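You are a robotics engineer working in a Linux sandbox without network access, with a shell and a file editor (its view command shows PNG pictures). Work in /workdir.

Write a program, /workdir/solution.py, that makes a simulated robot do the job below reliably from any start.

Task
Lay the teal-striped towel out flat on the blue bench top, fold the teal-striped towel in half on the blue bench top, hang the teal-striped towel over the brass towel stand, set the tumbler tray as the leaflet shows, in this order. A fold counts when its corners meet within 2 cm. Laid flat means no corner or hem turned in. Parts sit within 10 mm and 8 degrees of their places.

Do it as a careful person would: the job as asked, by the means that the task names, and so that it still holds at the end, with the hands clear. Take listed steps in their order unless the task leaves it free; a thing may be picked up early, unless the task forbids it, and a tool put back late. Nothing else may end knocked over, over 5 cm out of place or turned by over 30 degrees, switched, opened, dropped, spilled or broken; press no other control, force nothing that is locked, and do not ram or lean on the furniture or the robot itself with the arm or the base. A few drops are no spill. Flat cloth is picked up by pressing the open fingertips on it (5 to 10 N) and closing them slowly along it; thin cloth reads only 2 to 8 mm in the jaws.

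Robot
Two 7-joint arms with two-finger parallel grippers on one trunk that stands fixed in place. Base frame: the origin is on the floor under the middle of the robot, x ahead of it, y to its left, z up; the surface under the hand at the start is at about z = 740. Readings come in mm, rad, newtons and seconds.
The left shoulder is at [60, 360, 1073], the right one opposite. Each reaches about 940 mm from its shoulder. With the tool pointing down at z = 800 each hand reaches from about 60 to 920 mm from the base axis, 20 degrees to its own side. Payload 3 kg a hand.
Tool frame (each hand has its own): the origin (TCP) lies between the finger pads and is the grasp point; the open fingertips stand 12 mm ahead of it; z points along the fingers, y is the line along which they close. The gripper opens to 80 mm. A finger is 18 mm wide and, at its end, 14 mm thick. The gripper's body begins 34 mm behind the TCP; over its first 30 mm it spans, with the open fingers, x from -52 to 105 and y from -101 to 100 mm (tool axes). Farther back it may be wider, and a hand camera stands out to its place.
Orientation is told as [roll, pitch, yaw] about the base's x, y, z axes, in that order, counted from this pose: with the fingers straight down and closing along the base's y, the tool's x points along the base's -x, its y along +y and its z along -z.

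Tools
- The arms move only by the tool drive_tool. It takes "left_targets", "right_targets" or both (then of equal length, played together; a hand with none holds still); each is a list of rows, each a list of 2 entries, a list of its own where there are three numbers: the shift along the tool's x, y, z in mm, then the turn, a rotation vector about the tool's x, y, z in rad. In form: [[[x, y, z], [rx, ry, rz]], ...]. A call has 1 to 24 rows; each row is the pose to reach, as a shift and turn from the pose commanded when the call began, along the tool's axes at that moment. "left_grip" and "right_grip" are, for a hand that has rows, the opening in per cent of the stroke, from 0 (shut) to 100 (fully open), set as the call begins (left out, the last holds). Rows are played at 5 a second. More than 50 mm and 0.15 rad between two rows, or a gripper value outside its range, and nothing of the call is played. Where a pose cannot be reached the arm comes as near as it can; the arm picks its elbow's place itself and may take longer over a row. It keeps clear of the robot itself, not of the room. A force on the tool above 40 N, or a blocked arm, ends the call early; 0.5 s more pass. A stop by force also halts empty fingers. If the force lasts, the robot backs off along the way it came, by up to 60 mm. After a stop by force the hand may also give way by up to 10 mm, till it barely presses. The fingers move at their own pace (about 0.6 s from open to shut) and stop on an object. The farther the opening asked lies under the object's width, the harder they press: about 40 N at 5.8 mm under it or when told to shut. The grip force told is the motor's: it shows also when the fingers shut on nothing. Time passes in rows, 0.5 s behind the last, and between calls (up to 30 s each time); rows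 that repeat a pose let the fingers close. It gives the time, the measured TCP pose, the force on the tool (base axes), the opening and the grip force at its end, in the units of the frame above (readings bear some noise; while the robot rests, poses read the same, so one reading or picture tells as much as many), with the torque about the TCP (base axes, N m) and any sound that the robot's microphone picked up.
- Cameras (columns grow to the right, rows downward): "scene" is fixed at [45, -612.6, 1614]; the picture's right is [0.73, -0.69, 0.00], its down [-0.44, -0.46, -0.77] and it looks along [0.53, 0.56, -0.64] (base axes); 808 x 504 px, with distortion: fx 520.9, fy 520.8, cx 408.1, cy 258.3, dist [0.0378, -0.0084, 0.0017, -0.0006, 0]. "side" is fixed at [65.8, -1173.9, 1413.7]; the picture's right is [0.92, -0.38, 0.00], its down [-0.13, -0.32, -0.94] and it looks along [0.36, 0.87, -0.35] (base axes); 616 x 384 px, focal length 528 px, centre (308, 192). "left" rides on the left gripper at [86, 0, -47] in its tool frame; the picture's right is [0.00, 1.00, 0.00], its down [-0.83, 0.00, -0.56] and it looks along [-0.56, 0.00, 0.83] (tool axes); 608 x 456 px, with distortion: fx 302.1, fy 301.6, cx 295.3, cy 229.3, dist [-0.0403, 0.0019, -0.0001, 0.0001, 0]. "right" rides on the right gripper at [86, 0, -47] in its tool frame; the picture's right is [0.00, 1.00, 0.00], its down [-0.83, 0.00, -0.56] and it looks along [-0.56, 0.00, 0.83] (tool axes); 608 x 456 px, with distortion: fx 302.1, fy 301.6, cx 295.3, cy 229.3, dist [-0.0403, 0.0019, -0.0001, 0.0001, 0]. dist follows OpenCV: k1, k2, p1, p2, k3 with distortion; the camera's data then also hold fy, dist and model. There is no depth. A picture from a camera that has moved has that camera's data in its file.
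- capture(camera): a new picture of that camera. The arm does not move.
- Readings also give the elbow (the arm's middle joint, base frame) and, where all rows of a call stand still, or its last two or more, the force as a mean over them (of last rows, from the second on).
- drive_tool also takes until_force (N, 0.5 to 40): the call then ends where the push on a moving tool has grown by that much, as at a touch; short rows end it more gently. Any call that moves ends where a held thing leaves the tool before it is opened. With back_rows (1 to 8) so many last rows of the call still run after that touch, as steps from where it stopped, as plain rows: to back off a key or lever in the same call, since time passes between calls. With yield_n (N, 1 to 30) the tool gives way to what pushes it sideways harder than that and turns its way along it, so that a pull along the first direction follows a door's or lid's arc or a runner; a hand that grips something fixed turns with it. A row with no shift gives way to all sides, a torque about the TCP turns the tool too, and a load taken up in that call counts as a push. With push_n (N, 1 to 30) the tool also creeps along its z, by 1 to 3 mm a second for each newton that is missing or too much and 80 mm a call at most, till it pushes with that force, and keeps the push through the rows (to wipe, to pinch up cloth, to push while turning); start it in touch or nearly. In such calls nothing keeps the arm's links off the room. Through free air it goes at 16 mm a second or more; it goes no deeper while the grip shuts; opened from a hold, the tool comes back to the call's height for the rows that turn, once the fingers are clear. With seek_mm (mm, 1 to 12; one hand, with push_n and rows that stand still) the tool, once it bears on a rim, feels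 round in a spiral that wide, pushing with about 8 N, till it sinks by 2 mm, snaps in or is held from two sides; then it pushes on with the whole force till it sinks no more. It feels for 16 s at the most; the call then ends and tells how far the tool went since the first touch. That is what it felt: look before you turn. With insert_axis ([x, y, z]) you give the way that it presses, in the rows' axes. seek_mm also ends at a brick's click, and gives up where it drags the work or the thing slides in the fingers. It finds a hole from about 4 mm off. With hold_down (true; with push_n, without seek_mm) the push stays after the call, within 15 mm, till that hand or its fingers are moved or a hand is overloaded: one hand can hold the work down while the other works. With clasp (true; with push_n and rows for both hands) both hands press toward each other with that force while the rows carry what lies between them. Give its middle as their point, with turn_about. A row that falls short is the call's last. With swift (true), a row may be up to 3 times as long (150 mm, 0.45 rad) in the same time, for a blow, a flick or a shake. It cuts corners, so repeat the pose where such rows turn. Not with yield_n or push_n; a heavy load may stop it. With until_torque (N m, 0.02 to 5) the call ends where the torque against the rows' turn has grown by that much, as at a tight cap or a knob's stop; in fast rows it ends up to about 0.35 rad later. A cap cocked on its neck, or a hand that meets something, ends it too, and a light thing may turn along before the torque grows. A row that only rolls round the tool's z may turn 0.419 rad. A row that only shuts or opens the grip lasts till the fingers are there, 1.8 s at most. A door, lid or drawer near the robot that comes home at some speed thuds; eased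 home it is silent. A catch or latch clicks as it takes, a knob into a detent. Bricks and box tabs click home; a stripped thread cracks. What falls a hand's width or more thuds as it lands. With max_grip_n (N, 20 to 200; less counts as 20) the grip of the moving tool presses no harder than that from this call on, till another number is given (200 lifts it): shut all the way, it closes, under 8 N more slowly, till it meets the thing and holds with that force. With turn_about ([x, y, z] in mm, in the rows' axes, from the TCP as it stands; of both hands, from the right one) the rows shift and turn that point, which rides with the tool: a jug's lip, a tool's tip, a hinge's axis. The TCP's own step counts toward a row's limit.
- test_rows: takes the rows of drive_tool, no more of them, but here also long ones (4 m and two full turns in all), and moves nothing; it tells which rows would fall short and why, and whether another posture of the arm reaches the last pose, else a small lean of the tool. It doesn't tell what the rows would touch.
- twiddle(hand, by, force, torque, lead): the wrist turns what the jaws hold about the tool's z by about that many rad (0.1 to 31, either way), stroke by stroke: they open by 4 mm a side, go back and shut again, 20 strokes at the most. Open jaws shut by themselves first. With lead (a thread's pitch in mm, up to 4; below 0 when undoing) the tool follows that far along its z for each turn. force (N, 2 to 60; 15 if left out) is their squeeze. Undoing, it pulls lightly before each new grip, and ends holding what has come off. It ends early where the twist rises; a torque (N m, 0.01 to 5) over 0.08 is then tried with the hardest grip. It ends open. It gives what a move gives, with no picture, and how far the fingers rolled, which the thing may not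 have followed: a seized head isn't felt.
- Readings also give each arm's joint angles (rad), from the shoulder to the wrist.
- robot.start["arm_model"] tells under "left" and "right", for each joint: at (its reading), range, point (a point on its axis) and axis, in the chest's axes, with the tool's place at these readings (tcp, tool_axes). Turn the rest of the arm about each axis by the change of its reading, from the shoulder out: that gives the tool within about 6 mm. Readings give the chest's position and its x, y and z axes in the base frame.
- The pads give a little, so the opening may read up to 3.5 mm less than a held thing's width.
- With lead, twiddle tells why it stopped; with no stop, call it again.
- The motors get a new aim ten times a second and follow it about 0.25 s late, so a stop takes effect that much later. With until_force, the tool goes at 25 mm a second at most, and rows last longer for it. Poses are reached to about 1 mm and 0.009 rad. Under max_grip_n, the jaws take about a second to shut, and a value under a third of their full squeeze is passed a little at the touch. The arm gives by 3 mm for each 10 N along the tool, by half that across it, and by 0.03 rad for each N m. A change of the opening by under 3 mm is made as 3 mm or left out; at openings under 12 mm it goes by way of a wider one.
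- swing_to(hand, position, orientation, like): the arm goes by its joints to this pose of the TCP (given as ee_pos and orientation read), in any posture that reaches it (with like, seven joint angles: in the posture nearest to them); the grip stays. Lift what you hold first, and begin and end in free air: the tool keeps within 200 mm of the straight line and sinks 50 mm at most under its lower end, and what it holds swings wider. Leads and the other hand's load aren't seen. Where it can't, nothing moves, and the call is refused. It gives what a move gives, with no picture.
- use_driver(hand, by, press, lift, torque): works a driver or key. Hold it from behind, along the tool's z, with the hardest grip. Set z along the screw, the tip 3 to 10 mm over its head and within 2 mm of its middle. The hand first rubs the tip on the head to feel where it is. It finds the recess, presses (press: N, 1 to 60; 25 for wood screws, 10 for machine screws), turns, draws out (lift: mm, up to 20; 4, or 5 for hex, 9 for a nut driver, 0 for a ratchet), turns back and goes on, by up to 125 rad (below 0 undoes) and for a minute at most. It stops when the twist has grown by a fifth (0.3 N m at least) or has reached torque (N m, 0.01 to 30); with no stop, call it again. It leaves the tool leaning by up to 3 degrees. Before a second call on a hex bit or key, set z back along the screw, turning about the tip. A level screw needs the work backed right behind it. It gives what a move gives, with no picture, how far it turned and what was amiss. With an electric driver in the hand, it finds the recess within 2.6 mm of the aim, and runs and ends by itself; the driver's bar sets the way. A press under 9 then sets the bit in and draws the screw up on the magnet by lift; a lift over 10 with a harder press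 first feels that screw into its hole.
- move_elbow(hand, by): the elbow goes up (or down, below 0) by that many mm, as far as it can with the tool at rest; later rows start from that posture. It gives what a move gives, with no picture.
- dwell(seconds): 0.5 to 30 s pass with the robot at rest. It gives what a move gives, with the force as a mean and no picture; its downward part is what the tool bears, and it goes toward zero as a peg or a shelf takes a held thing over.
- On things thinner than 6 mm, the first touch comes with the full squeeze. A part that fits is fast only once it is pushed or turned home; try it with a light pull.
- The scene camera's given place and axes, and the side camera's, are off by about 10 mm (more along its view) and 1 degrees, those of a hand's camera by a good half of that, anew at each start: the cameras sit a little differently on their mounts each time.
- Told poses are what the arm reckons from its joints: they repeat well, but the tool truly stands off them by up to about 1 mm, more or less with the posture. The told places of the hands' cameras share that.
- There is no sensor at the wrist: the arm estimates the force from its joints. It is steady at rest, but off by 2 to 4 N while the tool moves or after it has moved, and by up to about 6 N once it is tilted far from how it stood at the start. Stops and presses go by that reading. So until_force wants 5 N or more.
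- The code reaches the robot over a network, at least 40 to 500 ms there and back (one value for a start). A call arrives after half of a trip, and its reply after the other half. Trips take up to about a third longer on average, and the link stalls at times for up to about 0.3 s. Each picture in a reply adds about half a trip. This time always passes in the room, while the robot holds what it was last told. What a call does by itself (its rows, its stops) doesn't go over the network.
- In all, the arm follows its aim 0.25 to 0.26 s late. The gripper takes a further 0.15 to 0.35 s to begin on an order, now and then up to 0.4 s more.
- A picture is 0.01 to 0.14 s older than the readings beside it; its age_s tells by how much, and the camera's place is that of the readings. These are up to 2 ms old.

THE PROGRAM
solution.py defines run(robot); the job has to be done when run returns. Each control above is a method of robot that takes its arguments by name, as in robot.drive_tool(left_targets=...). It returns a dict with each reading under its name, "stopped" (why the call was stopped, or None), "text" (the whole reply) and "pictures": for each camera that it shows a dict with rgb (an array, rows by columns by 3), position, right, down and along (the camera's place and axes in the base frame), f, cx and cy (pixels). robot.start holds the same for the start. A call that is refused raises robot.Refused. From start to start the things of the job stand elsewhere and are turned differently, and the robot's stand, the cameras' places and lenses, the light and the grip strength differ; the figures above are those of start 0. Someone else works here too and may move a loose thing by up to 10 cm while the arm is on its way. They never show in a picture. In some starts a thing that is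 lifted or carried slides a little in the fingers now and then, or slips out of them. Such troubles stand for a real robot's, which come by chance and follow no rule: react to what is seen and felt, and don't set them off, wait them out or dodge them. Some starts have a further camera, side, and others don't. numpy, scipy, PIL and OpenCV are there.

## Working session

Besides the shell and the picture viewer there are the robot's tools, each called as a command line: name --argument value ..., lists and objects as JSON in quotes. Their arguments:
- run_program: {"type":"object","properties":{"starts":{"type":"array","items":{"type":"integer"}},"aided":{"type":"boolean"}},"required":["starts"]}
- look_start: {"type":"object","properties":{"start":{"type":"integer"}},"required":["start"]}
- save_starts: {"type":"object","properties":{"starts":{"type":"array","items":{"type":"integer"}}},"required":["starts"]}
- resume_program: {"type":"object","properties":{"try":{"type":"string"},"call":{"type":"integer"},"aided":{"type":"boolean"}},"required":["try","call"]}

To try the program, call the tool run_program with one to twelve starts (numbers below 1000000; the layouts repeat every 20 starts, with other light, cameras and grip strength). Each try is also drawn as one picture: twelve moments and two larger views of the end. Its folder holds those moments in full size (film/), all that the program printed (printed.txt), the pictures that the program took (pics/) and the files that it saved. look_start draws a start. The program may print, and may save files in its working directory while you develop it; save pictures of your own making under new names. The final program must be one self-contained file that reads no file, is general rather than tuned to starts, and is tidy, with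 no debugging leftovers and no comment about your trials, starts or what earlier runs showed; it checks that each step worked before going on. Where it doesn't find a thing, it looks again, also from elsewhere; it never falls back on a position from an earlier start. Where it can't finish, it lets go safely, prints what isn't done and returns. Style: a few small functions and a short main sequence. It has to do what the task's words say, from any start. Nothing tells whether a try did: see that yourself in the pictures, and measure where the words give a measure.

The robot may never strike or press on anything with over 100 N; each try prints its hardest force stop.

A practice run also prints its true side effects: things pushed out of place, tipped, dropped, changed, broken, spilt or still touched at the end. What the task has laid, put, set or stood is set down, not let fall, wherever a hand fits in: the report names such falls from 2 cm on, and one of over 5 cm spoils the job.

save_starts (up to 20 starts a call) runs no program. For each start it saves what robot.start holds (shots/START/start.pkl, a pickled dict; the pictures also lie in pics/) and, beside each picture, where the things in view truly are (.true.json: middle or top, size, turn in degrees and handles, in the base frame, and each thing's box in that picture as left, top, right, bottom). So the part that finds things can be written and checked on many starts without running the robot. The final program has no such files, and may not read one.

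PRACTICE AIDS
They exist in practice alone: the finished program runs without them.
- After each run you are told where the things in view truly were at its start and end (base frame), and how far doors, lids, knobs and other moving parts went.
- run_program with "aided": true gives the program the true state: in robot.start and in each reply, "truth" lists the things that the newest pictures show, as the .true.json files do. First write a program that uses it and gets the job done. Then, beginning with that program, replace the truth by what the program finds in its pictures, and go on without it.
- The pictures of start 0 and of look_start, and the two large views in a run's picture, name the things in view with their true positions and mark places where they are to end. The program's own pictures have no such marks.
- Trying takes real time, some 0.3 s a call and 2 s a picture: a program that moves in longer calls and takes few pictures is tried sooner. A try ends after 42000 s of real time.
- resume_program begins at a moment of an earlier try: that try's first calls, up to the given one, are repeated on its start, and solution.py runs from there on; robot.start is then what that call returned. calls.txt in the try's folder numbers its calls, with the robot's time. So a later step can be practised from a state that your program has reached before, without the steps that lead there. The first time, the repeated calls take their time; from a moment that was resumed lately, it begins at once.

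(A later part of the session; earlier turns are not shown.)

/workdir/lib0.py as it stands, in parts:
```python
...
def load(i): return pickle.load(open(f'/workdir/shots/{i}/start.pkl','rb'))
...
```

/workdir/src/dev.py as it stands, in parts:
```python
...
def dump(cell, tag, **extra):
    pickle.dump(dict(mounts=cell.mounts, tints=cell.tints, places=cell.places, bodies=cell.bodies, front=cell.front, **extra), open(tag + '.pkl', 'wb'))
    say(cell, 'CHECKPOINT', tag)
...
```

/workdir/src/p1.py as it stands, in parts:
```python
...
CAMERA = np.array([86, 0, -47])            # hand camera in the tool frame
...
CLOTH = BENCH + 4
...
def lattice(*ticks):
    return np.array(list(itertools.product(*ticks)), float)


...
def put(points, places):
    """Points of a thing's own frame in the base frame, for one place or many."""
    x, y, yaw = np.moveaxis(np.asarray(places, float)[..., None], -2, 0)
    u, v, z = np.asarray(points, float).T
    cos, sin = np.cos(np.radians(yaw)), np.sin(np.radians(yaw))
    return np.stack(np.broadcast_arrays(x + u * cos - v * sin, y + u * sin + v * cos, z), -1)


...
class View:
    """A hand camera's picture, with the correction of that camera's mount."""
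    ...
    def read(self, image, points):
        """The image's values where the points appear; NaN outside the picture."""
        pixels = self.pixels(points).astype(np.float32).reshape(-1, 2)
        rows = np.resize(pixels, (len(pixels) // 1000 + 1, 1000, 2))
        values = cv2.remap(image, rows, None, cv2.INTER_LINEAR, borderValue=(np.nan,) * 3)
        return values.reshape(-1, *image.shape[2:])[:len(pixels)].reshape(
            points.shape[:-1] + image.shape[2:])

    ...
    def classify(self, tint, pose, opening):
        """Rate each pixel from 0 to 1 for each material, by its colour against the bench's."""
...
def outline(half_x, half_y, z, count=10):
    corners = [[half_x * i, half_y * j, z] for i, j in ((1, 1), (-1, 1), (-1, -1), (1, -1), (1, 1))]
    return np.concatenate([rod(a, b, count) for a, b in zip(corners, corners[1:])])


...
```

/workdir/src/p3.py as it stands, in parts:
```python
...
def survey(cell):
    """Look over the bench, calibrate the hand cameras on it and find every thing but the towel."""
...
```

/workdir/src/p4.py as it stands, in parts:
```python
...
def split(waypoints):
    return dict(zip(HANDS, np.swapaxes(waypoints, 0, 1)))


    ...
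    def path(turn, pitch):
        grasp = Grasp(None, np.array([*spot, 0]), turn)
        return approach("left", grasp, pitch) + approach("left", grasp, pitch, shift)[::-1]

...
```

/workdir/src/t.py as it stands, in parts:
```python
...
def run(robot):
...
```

```bash
cd /workdir; ls runs | tail -30; cat tmp/plan.py; cat sheet.py
```

```text
014_start30
014_start31
014_start32
014_start33
014_start34
014_start35
014_start36
014_start37
014_start38
014_start39
015_start3
016_start3
017_start3
018_start3
019_start0
019_start10
019_start3
019_start9
020_start1
020_start10
020_start11
020_start12
020_start15
020_start16
020_start17
020_start3
020_start5
020_start6
020_start7
020_start9
import pickle,time,glob
exec(''.join(open(f).read() for f in sorted(glob.glob('/workdir/src/p[1-9].py'))))
np.set_printoptions(precision=0,suppress=True,linewidth=200)
L=pickle.load(open('/workdir/tmp/layouts.pkl','rb'))
class R: start={}
def mk(s):
    c=Cell(R); d=L[s]; c.front=d['front']; c.note('leaflet',d['leaf'][0],leaflet_shape(d['leaf'][1]))
    for n,t in THINGS.items(): c.note(n,d[n],t.shape)
    c.reaches=lambda p:True
    return c
LS=[20,21,22,83]+list(range(24,40))
import sys,cv2,numpy as np,glob
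# sheet.py out cols scale files...
out,cols,sc=sys.argv[1],int(sys.argv[2]),float(sys.argv[3]); ims=[]
for f in sys.argv[4:]:
    im=cv2.imread(f)
    if '_left' in f or '_right' in f: im=np.ascontiguousarray(im[::-1,::-1])
    im=cv2.resize(im,(int(608*sc),int(456*sc)),interpolation=cv2.INTER_AREA if sc<1 else cv2.INTER_CUBIC)
    cv2.putText(im,f.split('/')[-1][:-4],(4,14),0,0.5,(0,0,255),1); ims.append(im)
while len(ims)%cols: ims.append(ims[0]*0)
cv2.imwrite(out,np.vstack([np.hstack(ims[i:i+cols]) for i in range(0,len(ims),cols)]))
```

```bash
cd /workdir && ls runs/020_start7 runs/020_start7/pics runs/020_start7/film; cat runs/020_start7/printed.txt | cut -c1-200
```

```text
runs/020_start7:
calls.txt
film
film.png
flat.pkl
pics
printed.txt
solution.py
survey.pkl

runs/020_start7/film:
00_0s.png
01_16s.png
02_24s.png
03_39s.png
04_58s.png
05_71s.png
06_80s.png
07_94s.png
08_106s.png
09_122s.png
10_128s.png
11_141s.png

runs/020_start7/pics:
000_left.json
000_left.png
000_right.json
000_right.png
000_scene.json
000_scene.png
000_side.json
000_side.png
001_left.json
001_left.png
002_right.json
002_right.png
004_left.json
004_left.png
005_right.json
005_right.png
007_left.json
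007_left.png
008_right.json
008_right.png
011_left.json
011_left.png
012_right.json
012_right.png
018_left.json
018_left.png
024_left.json
024_left.png
029_left.json
029_left.png
033_right.json
033_right.png
038_right.json
038_right.png
042_right.json
042_right.png
056_left.json
056_left.png
070_left.json
070_left.png
077_right.json
077_right.png
082_right.json
082_right.png
085_left.json
085_left.png
090_left.json
090_left.png
104_left.json
104_left.png
105_side.json
105_side.png
246_side.json
246_side.png
247_left.json
247_left.png
248_right.json
248_right.png
[  8.6] survey  L [ 534.5  186.6 1097.1    0.1    1.9  -60. ] 79.9 R [ 534.8 -347.3 1096.5    0.1    2.2   60.1] 79.9 cpu 4.4
[  8.6] CHECKPOINT survey
    locate teal [444.  130.5 -90. ] -> [ 464.1  140.5 -125.8] 0.75
    locate teal [444.  -69.5  90. ] -> [398.2 -46.3  67.9] 0.77
    locate teal [444.  130.5 -90. ] -> [535.8  80.3 -92. ] 0.47
    locate teal [444.  -69.5  90. ] -> [381.1 -38.6  61.4] 0.37
flat [0.75, 0.77, 0.47, 0.37] [148. 189. 154. 186.] [445.  34. -36.]
[ 18.6] plan_flat [444.   35.5   0. ] L [ 455.4   30.5 1125.4    0.1   29.3   -0.1] 79.9 R [ 420.8 -377.4 1119.9    0.     0.2   32.2] 79.9 cpu 0.2
    locate teal [ 464.1  140.5 -125.8] -> [ 464.6  139.  -123.5] 0.84
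[ 33.1] pinch left  L [ 466.2  139.1  756.1    0.2   -0.1 -123.3] 7.9 R [ 420.5 -377.4 1120.1    0.     0.2   32.2] 79.9 cpu 0.1
    locate teal [398.2 -46.3  67.9] -> [398.8 -43.8  71.1] 0.76
    locate teal [398.8 -43.8  71.1] -> [398.9 -43.8  70.9] 0.78
[ 43.8] pinch right  L [462.1 210.3 827.9   0.    0.4 -90.1] 2.9 R [399.9 -44.  760.7  -0.3  -0.5  70.8] 4.7 cpu 0.1
[ 48.5] carry False L [ 544.5  232.3 1120.    -0.1   -0.1  -89.6] 2.9 R [ 545.  -157.8 1117.1    0.3    0.    90. ] 4.3 cpu 0.0
[ 50.4] carry False L [ 544.1  254.7 1119.7   -0.2   -0.3  -90.3] 2.9 R [ 543.4 -184.2 1121.     0.3    0.    90. ] 4.3 cpu 0.0
[ 52.8] carry False L [ 629.6  253.5 1030.8   20.    25.3  -90. ] 2.9 R [ 628.5 -182.1 1029.2  -20.     0.1   90.1] 4.3 cpu 0.0
[ 57.7] carry False L [341.6 252.7 771.5   0.4  25.3 -89.7] 2.9 R [ 344.1 -183.2  772.5   -0.5    0.2   90.2] 4.3 cpu 0.0
[ 60.3] release  L [319.3 226.7 826.4  -0.4  25.3 -90.1] 43.9 R [ 318.7 -182.6  831.5    0.    -0.1   89.8] 44.3 cpu 0.0
    locate teal [444.  135.5 -90. ] -> [297.6 194.8 -88.6] 0.78
    locate teal [444.  -64.5  90. ] -> [ 326.7 -179.9  104.5] 0.59
    locate teal [444.  135.5 -90. ] -> [555.3 203.5 -89.8] 0.84
    locate teal [444.  -64.5  90. ] -> [ 491.5 -222.5   84.8] 0.77
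flat [0.78, 0.59, 0.84, 0.77] [30. 60. 10. 47.] [418.  -1.  -2.]
[ 66.2] plan_flat [444.   35.5   0. ] L [ 456.4   35.9 1125.7    0.1   29.4    0.4] 79.9 R [ 421.4 -375.9 1120.4    0.     0.3   32.8] 44.3 cpu 0.2
[ 66.2] plan_pair [-0. 20.  0. 20.] L [ 456.4   35.9 1125.7    0.1   29.4    0.4] 79.9 R [ 421.4 -375.9 1120.4    0.     0.3   32.8] 44.3 cpu 0.0
[ 75.8] slide  L [394.4  42.4 854.1  -0.1   0.1 -90.1] 69.8 R [ 421.5 -375.8 1120.4    0.1    0.3   32.8] 44.3 cpu 0.0
    locate teal [555.3 235.5 -89.8] -> [555.7 206.  -91.1] 0.85
    locate teal [ 491.5 -190.5   84.8] -> [ 500.2 -212.1   86.9] 0.80
[ 79.7] plan_pair [-0.  0.  0. 20.] L [ 460.7   33.9 1075.3   -0.2   29.1    0. ] 79.9 R [ 421.4 -376.  1120.5    0.     0.3   32.8] 44.3 cpu 0.0
    locate teal [ 500.2 -212.1   86.9] -> [ 498.  -209.9   83.3] 0.98
[ 93.6] pinch right  L [ 494.1  366.4 1071.     0.1    0.4  -89.7] 79.9 R [ 499.1 -205.2  757.8    0.    20.    83.7] 4.3 cpu 0.1
    locate teal [555.7 206.  -91.1] -> [553.9 202.4 -91.1] 0.93
[102.9] pinch left  L [554.1 203.  755.9   0.1   0.  -91.5] 4.0 R [ 499.1 -205.2  757.8    0.    20.    83.6] 4.3 cpu 0.1
[106.5] carry False L [ 543.9  229.7 1117.7    0.1    0.2  -90. ] 4.0 R [ 542.6 -159.2 1116.5    0.1    0.3   89.8] 4.0 cpu 0.0
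[108.3] carry False L [ 544.3  255.6 1120.1    0.1    0.1  -90. ] 4.0 R [ 544.  -185.4 1119.9   -0.2   -0.2   89.9] 4.0 cpu 0.0
[110.7] carry False L [ 628.5  252.9 1029.5   19.7   24.8  -90.1] 3.6 R [ 628.9 -182.4 1029.5  -20.1    0.    90.3] 4.0 cpu 0.0
[115.5] carry False L [341.  255.5 773.5   0.5  25.3 -89.9] 3.6 R [ 341.5 -181.9  773.9   -0.1   -0.3   89.8] 4.0 cpu 0.0
[118.8] release  L [318.7 228.1 826.5  -0.2  25.4 -90.3] 43.6 R [ 318.8 -183.3  832.     0.    -0.2   90.4] 43.9 cpu 0.0
    locate teal [444.  135.5 -90. ] -> [345.8 268.  -81.7] 0.80
    locate teal [444.  -64.5  90. ] -> [ 349.2 -175.5   87.6] 0.86
    locate teal [444.  135.5 -90. ] -> [566.5 260.7 -84. ] 0.83
    locate teal [444.  -64.5  90. ] -> [ 573.6 -175.3   87.5] 0.82
flat [0.8, 0.86, 0.83, 0.82] [20. 18. 20. 18.] [459.  44.   1.]
[125.0] CHECKPOINT flat
[125.0] SETBACK there is no room to take the towel
Traceback (most recent call last):
  File "solution.py", line 953, in g
    r = f(cell, *a, **k)
  File "solution.py", line 687, in plan_pair
    return choose(options, room, lambda option: cell.reaches(paths(option)), "take the towel")
  File "solution.py", line 501, in choose
    raise Setback("there is no room to " + what)
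<run_path>.Setback: there is no room to take the towel
```

```bash
cd /workdir && python3 sheet.py tmp/s.png 3 0.85 runs/020_start7/pics/{018,029,042,056,070,104}_*t.png
```

```text
(no output)
```

View /workdir/tmp/s.png

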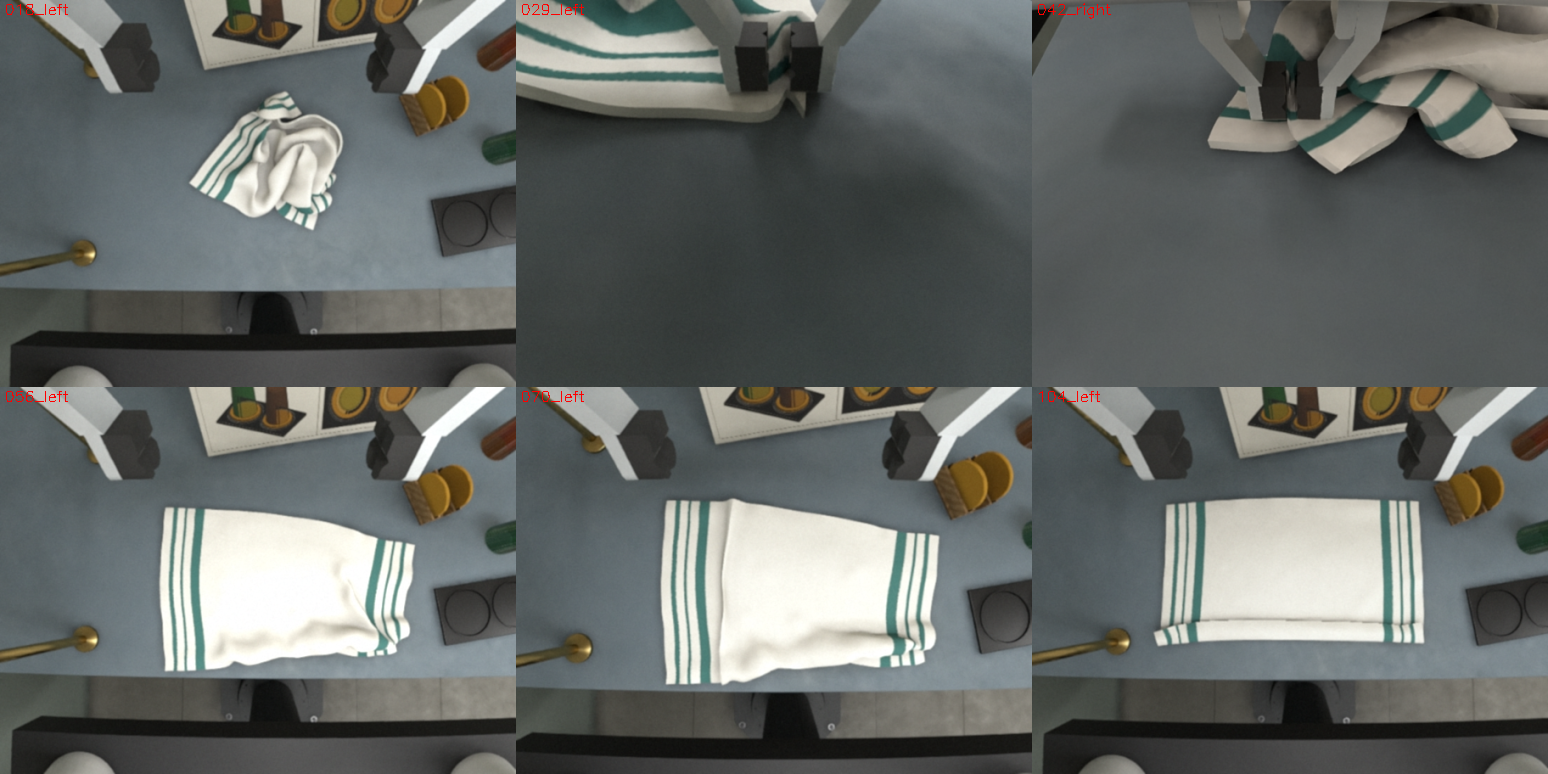

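```bash
cd /workdir && for s in 9 10 12 15 16 17 11 5 6; do echo == $s; grep -E "^flat|SETBACK" runs/020_start$s/printed.txt | cut -c1-150; python3 - <<EOF
import json,glob
for f in sorted(glob.glob('/workdir/runs/020_start$s/pics/*_left.json')):
    d=json.load(open(f))
    n=int(f.split('/')[-1][:3])
    if n>12 and d['position'][2]>1080: print(n,end=' ')
print()
EOF
done
```

```text
== 9
flat [0.63, 0.84, 0.8, 0.49] [140. 151.  86. 158.] [414.  92. -12.]
flat [0.82, 0.87, 0.87, 0.8] [27. 23. 30. 12.] [390. 194.  -6.]
[106.8] SETBACK stopped in row 5 (left hand): the force on the tool passed its limit at 58 N (the readings are from after the stop); the commanded pos
18 57 72 
== 10
flat [0.56, 0.55, 0.44, 0.41] [173. 180. 177. 185.] [326. -55.  11.]
flat [0.76, 0.72, 0.92, 0.85] [19. 19. 19. 20.] [462. -49.   0.]
19 59 144 232 271 273 
== 12
flat [0.85, 0.68, 0.54, 0.44] [147. 182. 149. 184.] [498.  93.   5.]
flat [0.81, 0.58, 0.91, 0.86] [25.  9. 25.  8.] [496. 169.  -3.]
[ 95.9] SETBACK stopped in row 6 (left hand): the force on the tool passed its limit at 56 N (the readings are from after the stop); the commanded pos
18 56 71 
== 15
flat [0.7, 0.54, 0.46, 0.31] [160. 116. 190. 187.] [519.  34.  -3.]
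flat [0.71, 0.8, 0.82, 0.81] [18. 48. 18. 48.] [542.  55. -19.]
flat [0.78, 0.78, 0.84, 0.86] [53. 16. 53. 10.] [522.  75.  -7.]
flat [0.53, 0.83, 0.84, 0.77] [ 96. 137. 105. 137.] [477. 104. -20.]
[223.1] SETBACK there is no room to move the arm
19 69 106 120 153 167 
== 16
flat [0.9, 0.72, 0.5, 0.44] [146. 184. 145. 187.] [428.  38. -34.]
flat [0.49, 0.53, 0.92, 0.89] [115.  63. 115. 121.] [512.  85. -19.]
flat [0.48, 0.86, 0.89, 0.91] [144.  75. 142. 127.] [520.  96. -20.]
flat [0.6, 0.77, 0.85, 0.9] [33. 65. 54. 80.] [445. 106.  -2.]
flat [0.77, 0.85, 0.86, 0.9] [29. 69. 59. 89.] [440. 112.  -1.]
flat [0.88, 0.8, 0.91, 0.94] [34. 55. 62. 82.] [429. 120.   3.]
[284.2] SETBACK the towel does not lie flat
18 58 94 128 162 194 
== 17
flat [0.8, 0.63, 0.52, 0.41] [148. 181. 147. 181.] [463. 100.   3.]
flat [0.77, 0.92, 0.77, 0.8] [30. 13. 31. 10.] [569. 171. -12.]
[121.2] SETBACK stopped in row 6 (left hand): the force on the tool passed its limit at 40 N (the readings are from after the stop); the commanded pos
18 58 73 
== 11
flat [0.86, 0.77, 0.48, 0.37] [184. 179. 187. 184.] [292. 193. -12.]
[ 40.8] SETBACK there is no room to pinch the towel
18 
== 5
flat [0.75, 0.76, 0.75, 0.46] [162. 177.  66. 178.] [ 385. -118.  -36.]
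[ 57.5] SETBACK an arm did not reach its pose
18 
== 6
flat [0.81, 0.57, 0.49, 0.4] [149. 184. 146. 185.] [328. -28. -25.]
[ 56.4] SETBACK stopped in row 1 (right hand): the arm was blocked (arm near the robot's body); the commanded pose is now the measured one
19 
```

```bash
cd /workdir && R=runs/020_start; python3 sheet.py tmp/s.png 4 0.7 ${R}9/pics/{057,072}_left.png ${R}10/pics/{059,144}_left.png ${R}12/pics/{056,071}_left.png ${R}17/pics/{058,073}_left.png ${R}15/pics/{019,069,120,167}_left.png ${R}16/pics/{018,058,094,162}_left.png
```

```text
(no output)
```

View /workdir/tmp/s.png

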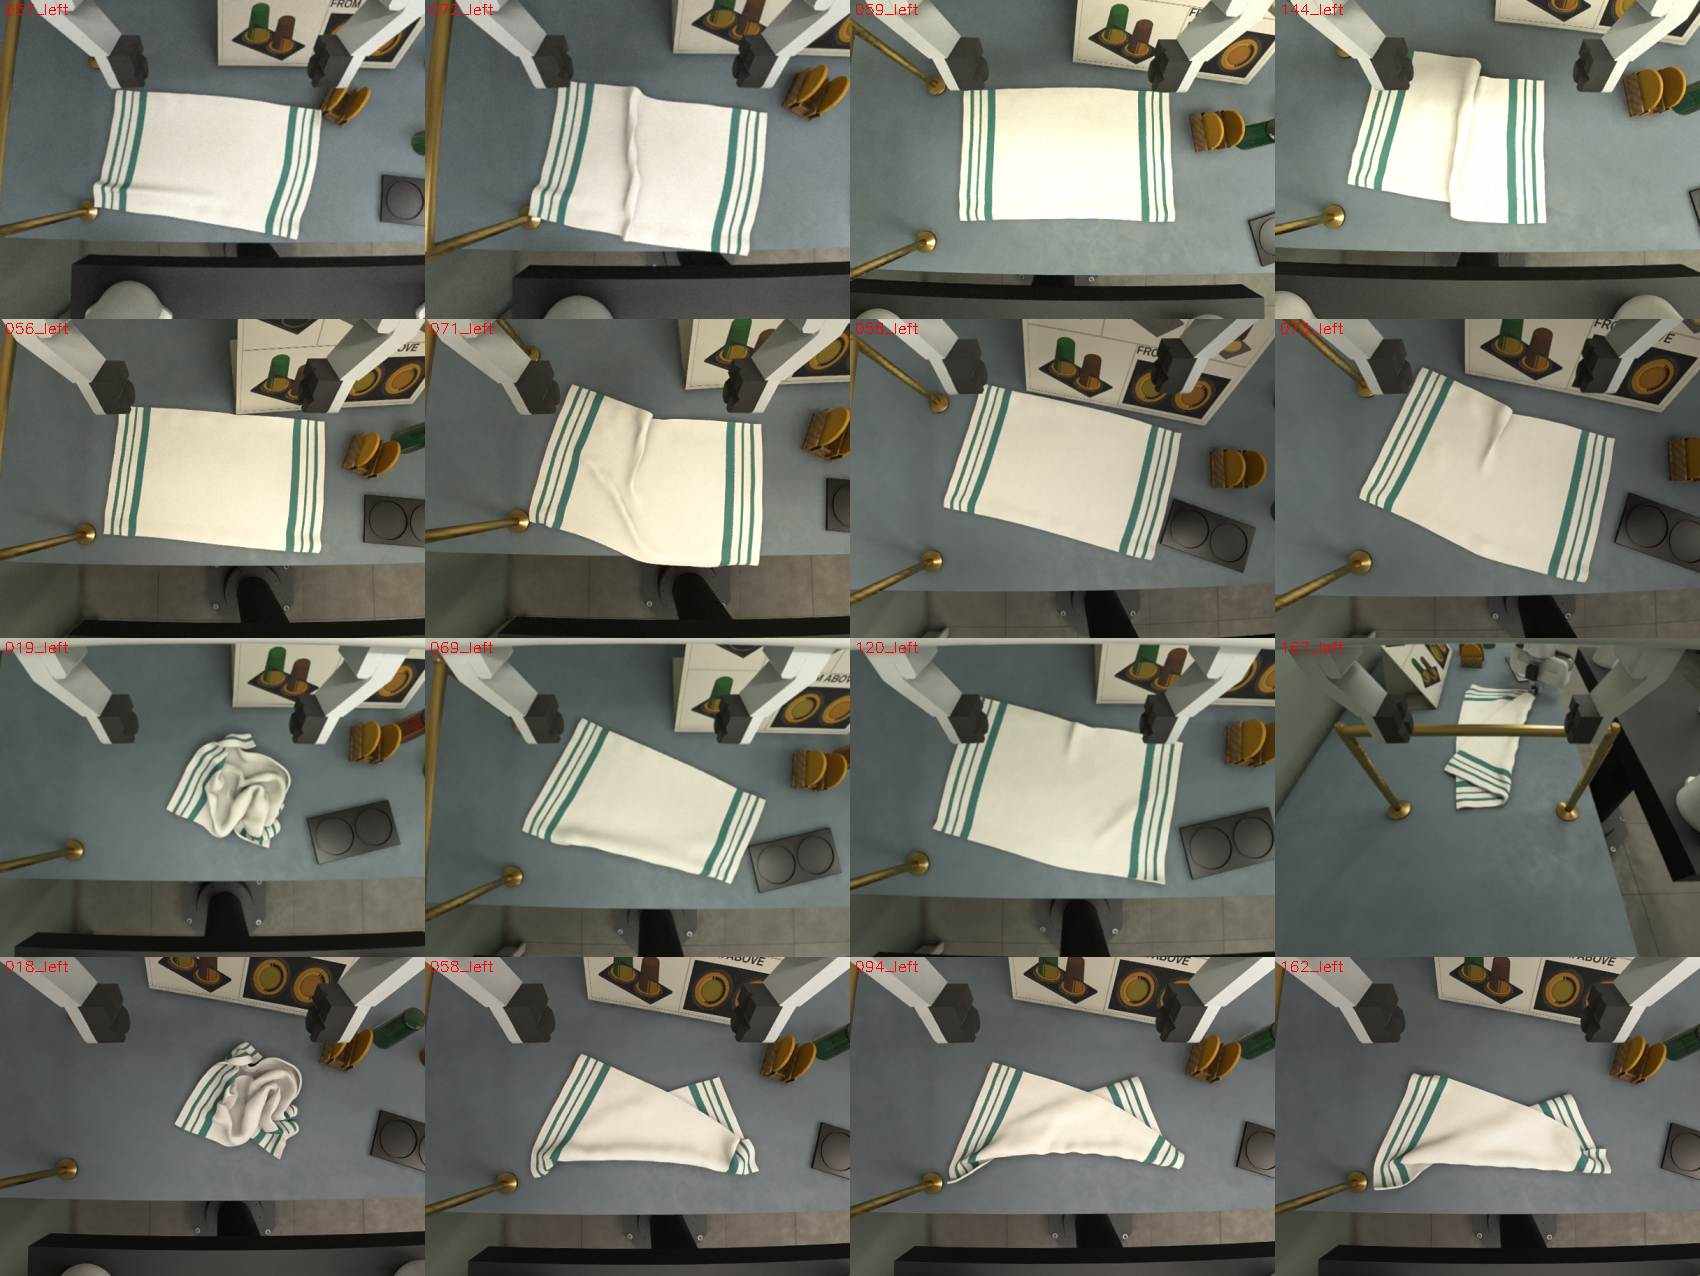

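```bash
cd /workdir && python3 - <<'EOF'
import json,glob,subprocess,re
fs=[]
for s in (1,5,6,7,9,10,11,12,15,16,17):
    R=f'runs/020_start{s}'
    r=[f for f in sorted(glob.glob(R+'/pics/*_right.png')) if int(f.split('/')[-1][:3])>13]
    l=[f for f in sorted(glob.glob(R+'/pics/*_left.png')) if int(f.split('/')[-1][:3])>13]
    t=open(R+'/printed.txt').read().split('\n')
    i=[k for k,x in enumerate(t) if 'pinch left' in x][0]
    print(s,[x.strip()[12:] for x in t[i+1:i+3]], re.findall(r'\] ([\d.]+) cpu',t[i+3]))
    fs.append((l[0],r[0]))
pickle=__import__('pickle'); pickle.dump(fs,open('tmp/fs.pkl','wb'))
subprocess.run(['python3','sheet.py','tmp/s.png','4','0.7']+[f[1] for f in fs])
EOF
```

```text
1 ['[515.6 -46.9  74.3] -> [604.5 -80.7  80.7] 0.63', '[604.5 -80.7  80.7] -> [570.3 -62.5  87.4] 0.47'] ['8.7']
5 ['[ 327.9 -212.5   63.5] -> [ 327.5 -210.4   64.2] 0.84', '[ 327.5 -210.4   64.2] -> [ 328.1 -210.1   63.1] 0.90'] ['4.3']
6 ['[ 294.1 -123.8   64.8] -> [ 352.  -137.8  103.7] 0.50', '[ 352.  -137.8  103.7] -> [ 383.1 -133.6  122.2] 0.67'] ['12.6']
7 ['[398.2 -46.3  67.9] -> [398.8 -43.8  71.1] 0.76', '[398.8 -43.8  71.1] -> [398.9 -43.8  70.9] 0.78'] ['4.7']
9 ['[371.7 -19.4  87.4] -> [372.  -17.1  86.5] 0.78', '[372.  -17.1  86.5] -> [371.1 -17.1  85.7] 0.83'] ['4.4']
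10 ['[ 349.5 -153.1   81.6] -> [ 348.  -152.5   81.9] 0.56', '[ 348.  -152.5   81.9] -> [ 347.2 -152.5   80.9] 0.83'] ['4.4']
11 ['[275.3  95.1  53.8] -> [275.9  98.1  54.7] 0.85', 'ACK there is no room to pinch the towel'] []
12 ['[517.3  -8.8  93.6] -> [512.3  -5.8  97.8] 0.71', '[512.3  -5.8  97.8] -> [511.3  -9.5  87.5] 0.77'] ['4.6']
15 ['[414.6 -68.4  71.7] -> [437.7 -81.9 104.4] 0.72', '[437.7 -81.9 104.4] -> [433.1 -79.6 111. ] 0.74'] []
16 ['[379.7 -49.   56. ] -> [426.8 -73.6  78.9] 0.50', '[426.8 -73.6  78.9] -> [466.7 -76.7  88.3] 0.82'] ['6.2']
17 ['[475.5  -2.8  88.6] -> [471.8  -2.7  84.8] 0.70', '[471.8  -2.7  84.8] -> [471.   -2.4  83.9] 0.73'] ['4.2']
```

View /workdir/tmp/s.png

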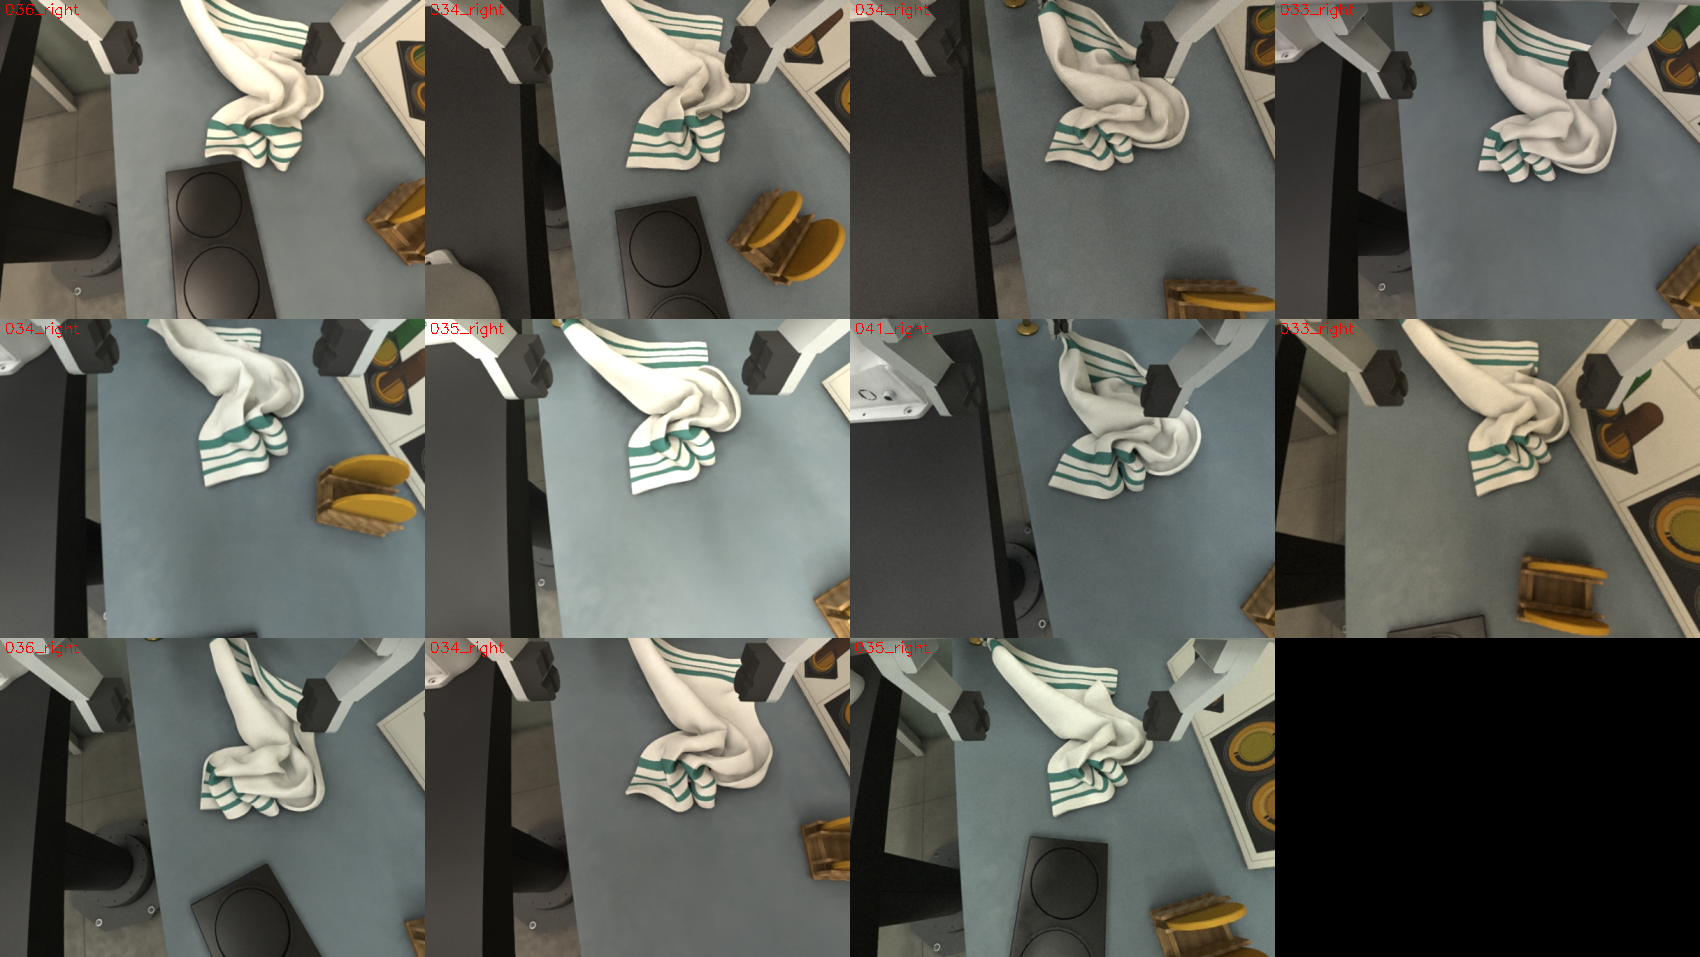

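```bash
cd /workdir && cat tmp/off.py; cat lib0.py | head -60; grep -B5 "^flat" runs/020_start10/printed.txt | tail -6| cut -c1-150; cat runs/020_start10/pics/059_left.json
```

```text
import sys,time,pickle,os
sys.path[:0]=['/workdir/src','/workdir/tmp']
from p1 import *
from ba import allviews
np.set_printoptions(precision=1,suppress=True,linewidth=220)
NOM=np.array([[0,1,0],[-0.829,0,-0.559],[-0.559,0,0.829]]).T
def pose_of(p):
    R=np.column_stack([p[k] for k in('right','down','along')])@NOM.T
    return np.r_[p['position']-R@CAMERA,Rotation.from_matrix(R@np.diag([-1,1,-1])).as_euler('xyz',degrees=True)]
def world(s):
    f=f'/workdir/tmp/cal{s}.pkl'; shots=allviews(s)
    if not os.path.exists(f): pickle.dump(calibrate(shots),open(f,'wb'))
    mounts,pts=pickle.load(open(f,'rb'))
    tint={h:bench_tint([View(p) for hh,p in shots if hh==h]) for h in HANDS}
    return [View(p,mounts[h]).classify(tint[h],pose_of(p),80) for h,p in shots],pts
ALL=[43,63,83,20,21,22]+list(range(24,40))
if __name__=='__main__':
  res={}
  for s in list(map(int,sys.argv[1:])) or ALL:
    t=time.time(); V,pts=world(s); t1=time.time()
    front=find_front([V[1],V[5]]); leaf,hw=find_leaflet(pts,front)
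    spots=lattice(np.arange(front,front+520,4),np.arange(-720,620,4)); spots=spots[(spots-leaf[:2])@unit(leaf[2])<np.where(abs((spots-leaf[:2])@unit(leaf[2]+90))<hw,0,999)]
    out={}
    for n,m,y in [('stand',stand_model(),range(-15,16,3)),('tray',tray_model(),range(0,180,10)),('rack',rack_model(SLOTS),range(-90,90,10)),('green',glass_model('green'),(0,)),('brown',glass_model('brown'),(0,))]:
        out[n]=search(V,m,spots,y)[0]
    res[s]=dict(front=front,leaf=(leaf,hw),**{n:m.place for n,m in out.items()})
    print(s,front,'leaf',leaf.round(),round(hw),*['%s %.2f'%(m.place if n in('stand','tray','rack') else m.place[:2],m.score) for n,m in out.items()],'t %.1f %.1f'%(t1-t,time.time()-t1))
  if len(res)>20: pickle.dump(res,open('/workdir/tmp/layouts.pkl','wb'))
import pickle,numpy as np,cv2
def load(i): return pickle.load(open(f'/workdir/shots/{i}/start.pkl','rb'))
def project(p,X):
    X=np.asarray(X,float); d=X-np.asarray(p['position'])
    z=d@p['along']; x=d@p['right']/z; y=d@p['down']/z
    if 'dist' in p:
        k1,k2,p1,p2,k3=p['dist']; r2=x*x+y*y; s=1+k1*r2+k2*r2*r2+k3*r2**3
        x,y=x*s+2*p1*x*y+p2*(r2+2*x*x), y*s+p1*(r2+2*y*y)+2*p2*x*y
    return np.stack([p['cx']+p['f']*x,p['cy']+p.get('fy',p['f'])*y],-1),z
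def ortho(p,z=740,x0=300,x1=1150,y0=-700,y1=750,res=2.0):
    xs=np.arange(x1,x0,-res); ys=np.arange(y1,y0,-res)
    X,Y=np.meshgrid(xs,ys,indexing='ij')
    uv,d=project(p,np.stack([X,Y,np.full_like(X,z)],-1))
    uv[d<=0]=-10
    return cv2.remap(p['rgb'],uv[...,0].astype('f4'),uv[...,1].astype('f4'),cv2.INTER_LINEAR)
def ray(p,uv):
    uv=np.asarray(uv,float).reshape(-1,1,2)
    K=np.array([[p['f'],0,p['cx']],[0,p.get('fy',p['f']),p['cy']],[0,0,1]])
    xy=cv2.undistortPoints(uv,K,np.asarray(p.get('dist',np.zeros(5)),float)).reshape(-1,2)
    d=xy[:,:1]*p['right']+xy[:,1:]*p['down']+p['along']
    return d/np.linalg.norm(d,axis=1,keepdims=True)
def hit(p,uv,z=740):
    d=ray(p,uv); return p['position']+d*((z-p['position'][2])/d[:,2:])
def tri(obs):
    A=np.zeros((3,3));b=np.zeros(3)
    for p,uv in obs:
        d=ray(p,uv)[0]; M=np.eye(3)-np.outer(d,d); A+=M; b+=M@p['position']
    return np.linalg.solve(A,b)
def pic(f):
    import json
    p={k:(np.array(v) if isinstance(v,list) else v) for k,v in json.load(open(f[:-4]+'.json')).items()}
    p['rgb']=np.ascontiguousarray(cv2.imread(f)[...,::-1]); return p
def grid(im,x1,y1,res,step=50):
    im=im.copy()
    for x in range(int(x1//step*step),int(x1-im.shape[0]*res),-step):
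        r=int(round((x1-x)/res)); cv2.putText(im,str(x),(0,r+4),0,0.35,(255,255,0))
        for y in range(int(y1//step*step),int(y1-im.shape[1]*res),-step):
            c=int(round((y1-y)/res)); cv2.circle(im,(c,r),1,(255,0,0),-1)
            if x==int(x1//step*step): cv2.putText(im,str(y),(c-10,22),0,0.35,(255,255,0))
    return im
[ 64.6] release  L [341.1 132.3 822.3  -0.4  32.7 -90.1] 43.5 R [ 340.6 -272.   831.1    0.1   -0.3   90.2] 43.5 cpu 0.0
    locate teal [466.   46.5 -90. ] -> [350.2 168.  -88.9] 0.76
    locate teal [ 466.  -153.5   90. ] -> [ 351.8 -270.5   89.1] 0.72
    locate teal [466.   46.5 -90. ] -> [571.7 172.1 -92.3] 0.92
    locate teal [ 466.  -153.5   90. ] -> [ 572.9 -266.7   95.7] 0.85
flat [0.76, 0.72, 0.92, 0.85] [19. 19. 19. 20.] [462. -49.   0.]
{"position": [425.4, -53.2, 1209.3], "right": [-0.0037, 1.0, 0.0022], "down": [0.9962, 0.0035, 0.0867], "along": [0.0867, 0.0024, -0.9962], "f": 302.1, "cx": 295.3, "cy": 229.3, "fy": 301.6, "dist": [-0.0403, 0.0019, -0.0001, 0.0001, 0], "model": "radial", "age_s": 0.046}
```

```bash
cd /workdir && cat > tmp/rv.py <<'EOF'
# offline views of run pictures
import pickle,time,glob,json,sys
exec(''.join(open(f).read() for f in sorted(glob.glob('/workdir/src/p[1-9].py'))))
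np.set_printoptions(precision=1,suppress=True,linewidth=200)
sys.path.insert(0,'/workdir'); from lib0 import pic
NOM=np.array([[0,1,0],[-0.829,0,-0.559],[-0.559,0,0.829]]).T
def pose_of(p):
    R=np.column_stack([p[k] for k in('right','down','along')])@NOM.T
    return np.r_[p['position']-R@CAMERA,Rotation.from_matrix(R@np.diag([-1,1,-1])).as_euler('xyz',degrees=True)]
def st(run): return pickle.load(open(f'/workdir/runs/{run}/survey.pkl','rb'))
def view(run,n,opening=80,base=None):
    f=glob.glob(f'/workdir/runs/{run}/pics/{n:03d}_*t.png')[0]; h=f[:-4].split('_')[-1]; d=st(base or run); p=pic(f)
    return View(p,d['mounts'][h]).classify(d['tints'][h],pose_of(p),opening)
def ortho(v,c,hx=200,hy=300,res=1.0,z=CLOTH,name=None):
    xs=c[0]+np.arange(hx,-hx,-res); ys=c[1]+np.arange(hy,-hy,-res)
    P=lattice(xs,ys,[z]).reshape(len(xs),len(ys),3)
    im=np.nan_to_num(v.read(v.rgb.astype('f4') if name is None else v.maps[name]*255,P)).astype('u1')
    im=np.ascontiguousarray(im[...,::-1]) if name is None else cv2.cvtColor(im,cv2.COLOR_GRAY2BGR)
    def to(xy): return (int(round((ys[0]-xy[1])/res)),int(round((xs[0]-xy[0])/res)))
    return im,to
def tile(ims,cols,out='/workdir/tmp/s.png'):
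    ims=list(ims)
    while len(ims)%cols: ims.append(ims[0]*0)
    cv2.imwrite(out,np.vstack([np.hstack(ims[i:i+cols]) for i in range(0,len(ims),cols)]))
EOF
cat > tmp/a.py <<'EOF'
exec(open('/workdir/tmp/rv.py').read())
ims=[]
for run,n,c in [('020_start10',59,(462,-49)),('020_start12',56,(496,169)),('020_start17',58,(569,171)),('020_start9',57,(390,194)),('020_start7',104,(459,44)),('020_start15',120,(522,75))]:
    v=view(run,n); im,to=ortho(v,c,200,300)
    m=(ortho(v,c,200,300,name='cloth')[0][...,0]>128).astype('u1')
    cs=max(cv2.findContours(m,cv2.RETR_EXTERNAL,cv2.CHAIN_APPROX_NONE)[0],key=cv2.contourArea)
    print(run,cv2.minAreaRect(cs),cv2.contourArea(cs))
    cv2.polylines(im,[np.array([to(p) for p in put(outline(150,240,0,2),[*c,0])])],True,(0,0,255),1)
    ims.append(im)
tile(ims,3)
EOF
python3 tmp/a.py; grep -h -A12 '"towel\|teal' shots/3/pics/000_scene.true.json | head -40
```

```text
020_start10 ((300.5, 179.5), (303.0, 395.0), 90.0) 113739.5
020_start12 ((321.0553283691406, 183.8575439453125), (452.0115966796875, 372.6506652832031), 1.4796358346939087) 132666.5
020_start17 ((302.7231140136719, 184.9730224609375), (400.5357360839844, 300.66180419921875), 15.350136756896973) 114249.0
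020_start9 ((324.5504150390625, 191.77752685546875), (442.2320861816406, 297.2627258300781), 9.017087936401367) 120413.5
020_start7 ((296.07421875, 196.86561584472656), (272.33416748046875, 490.1033935546875), 89.513427734375) 122446.0
020_start15 ((329.9202880859375, 193.98077392578125), (441.2499694824219, 307.6521301269531), 13.54793930053711) 117168.5
{"time_s": 0.0, "things": [{"name": "teal-striped towel", "centre": [614.0, 87.0, 760.0], "corners": [[731.0, 123.0, 745.0], [536.0, 245.0, 744.0], [484.0, 23.0, 743.0], [686.0, 7.0, 764.0]], "top_z": 800.0, "own_corners": [[484.0, 23.0, 743.0], [598.0, 62.0, 743.0], [721.0, 75.0, 762.0], [536.0, 245.0, 744.0]], "lies_open": 0.33, "box": [294, 217, 389, 287]}, {"name": "blue bench top", "top": [815.0, 20.0, 740.0], "size": [1420.0, 680.0], "yaw": -90.0}, {"name": "tumbler tray", "centre": [548.0, -314.0, 744.0], "size": [200.0, 106.0, 9.0], "yaw": 85.0, "tilt": 0, "foot_top_z": [740.0, 749.0], "box": [379, 321, 461, 400]}, {"name": "round mat", "centre": [838.0, -199.0, 784.0], "size": [76.0, 76.0, 6.0], "yaw": -18.0, "tilt": 90, "foot_top_z": [744.0, 824.0], "box": [465, 255, 492, 273]}, {"name": "tooth glass", "centre": [678.0, -288.0, 783.0], "size": [59.0, 58.0, 85.0], "yaw": -87.0, "tilt": 180, "foot_top_z": [740.0, 825.0], "box": [442, 298, 465, 336]}, {"name": "round mat", "centre": [824.0, -241.0, 784.0], "size": [76.0, 76.0, 6.0], "yaw": -18.0, "tilt": 90, "foot_top_z": [744.0, 824.0], "box": [472, 267, 499, 285]}, {"name": "tooth glass", "centre": [719.0, -385.0, 783.0], "size": [59.0, 58.0, 85.0], "yaw": -122.0, "tilt": 180, "foot_top_z": [740.0, 825.0], "box": [479, 315, 505, 353]}]}
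```

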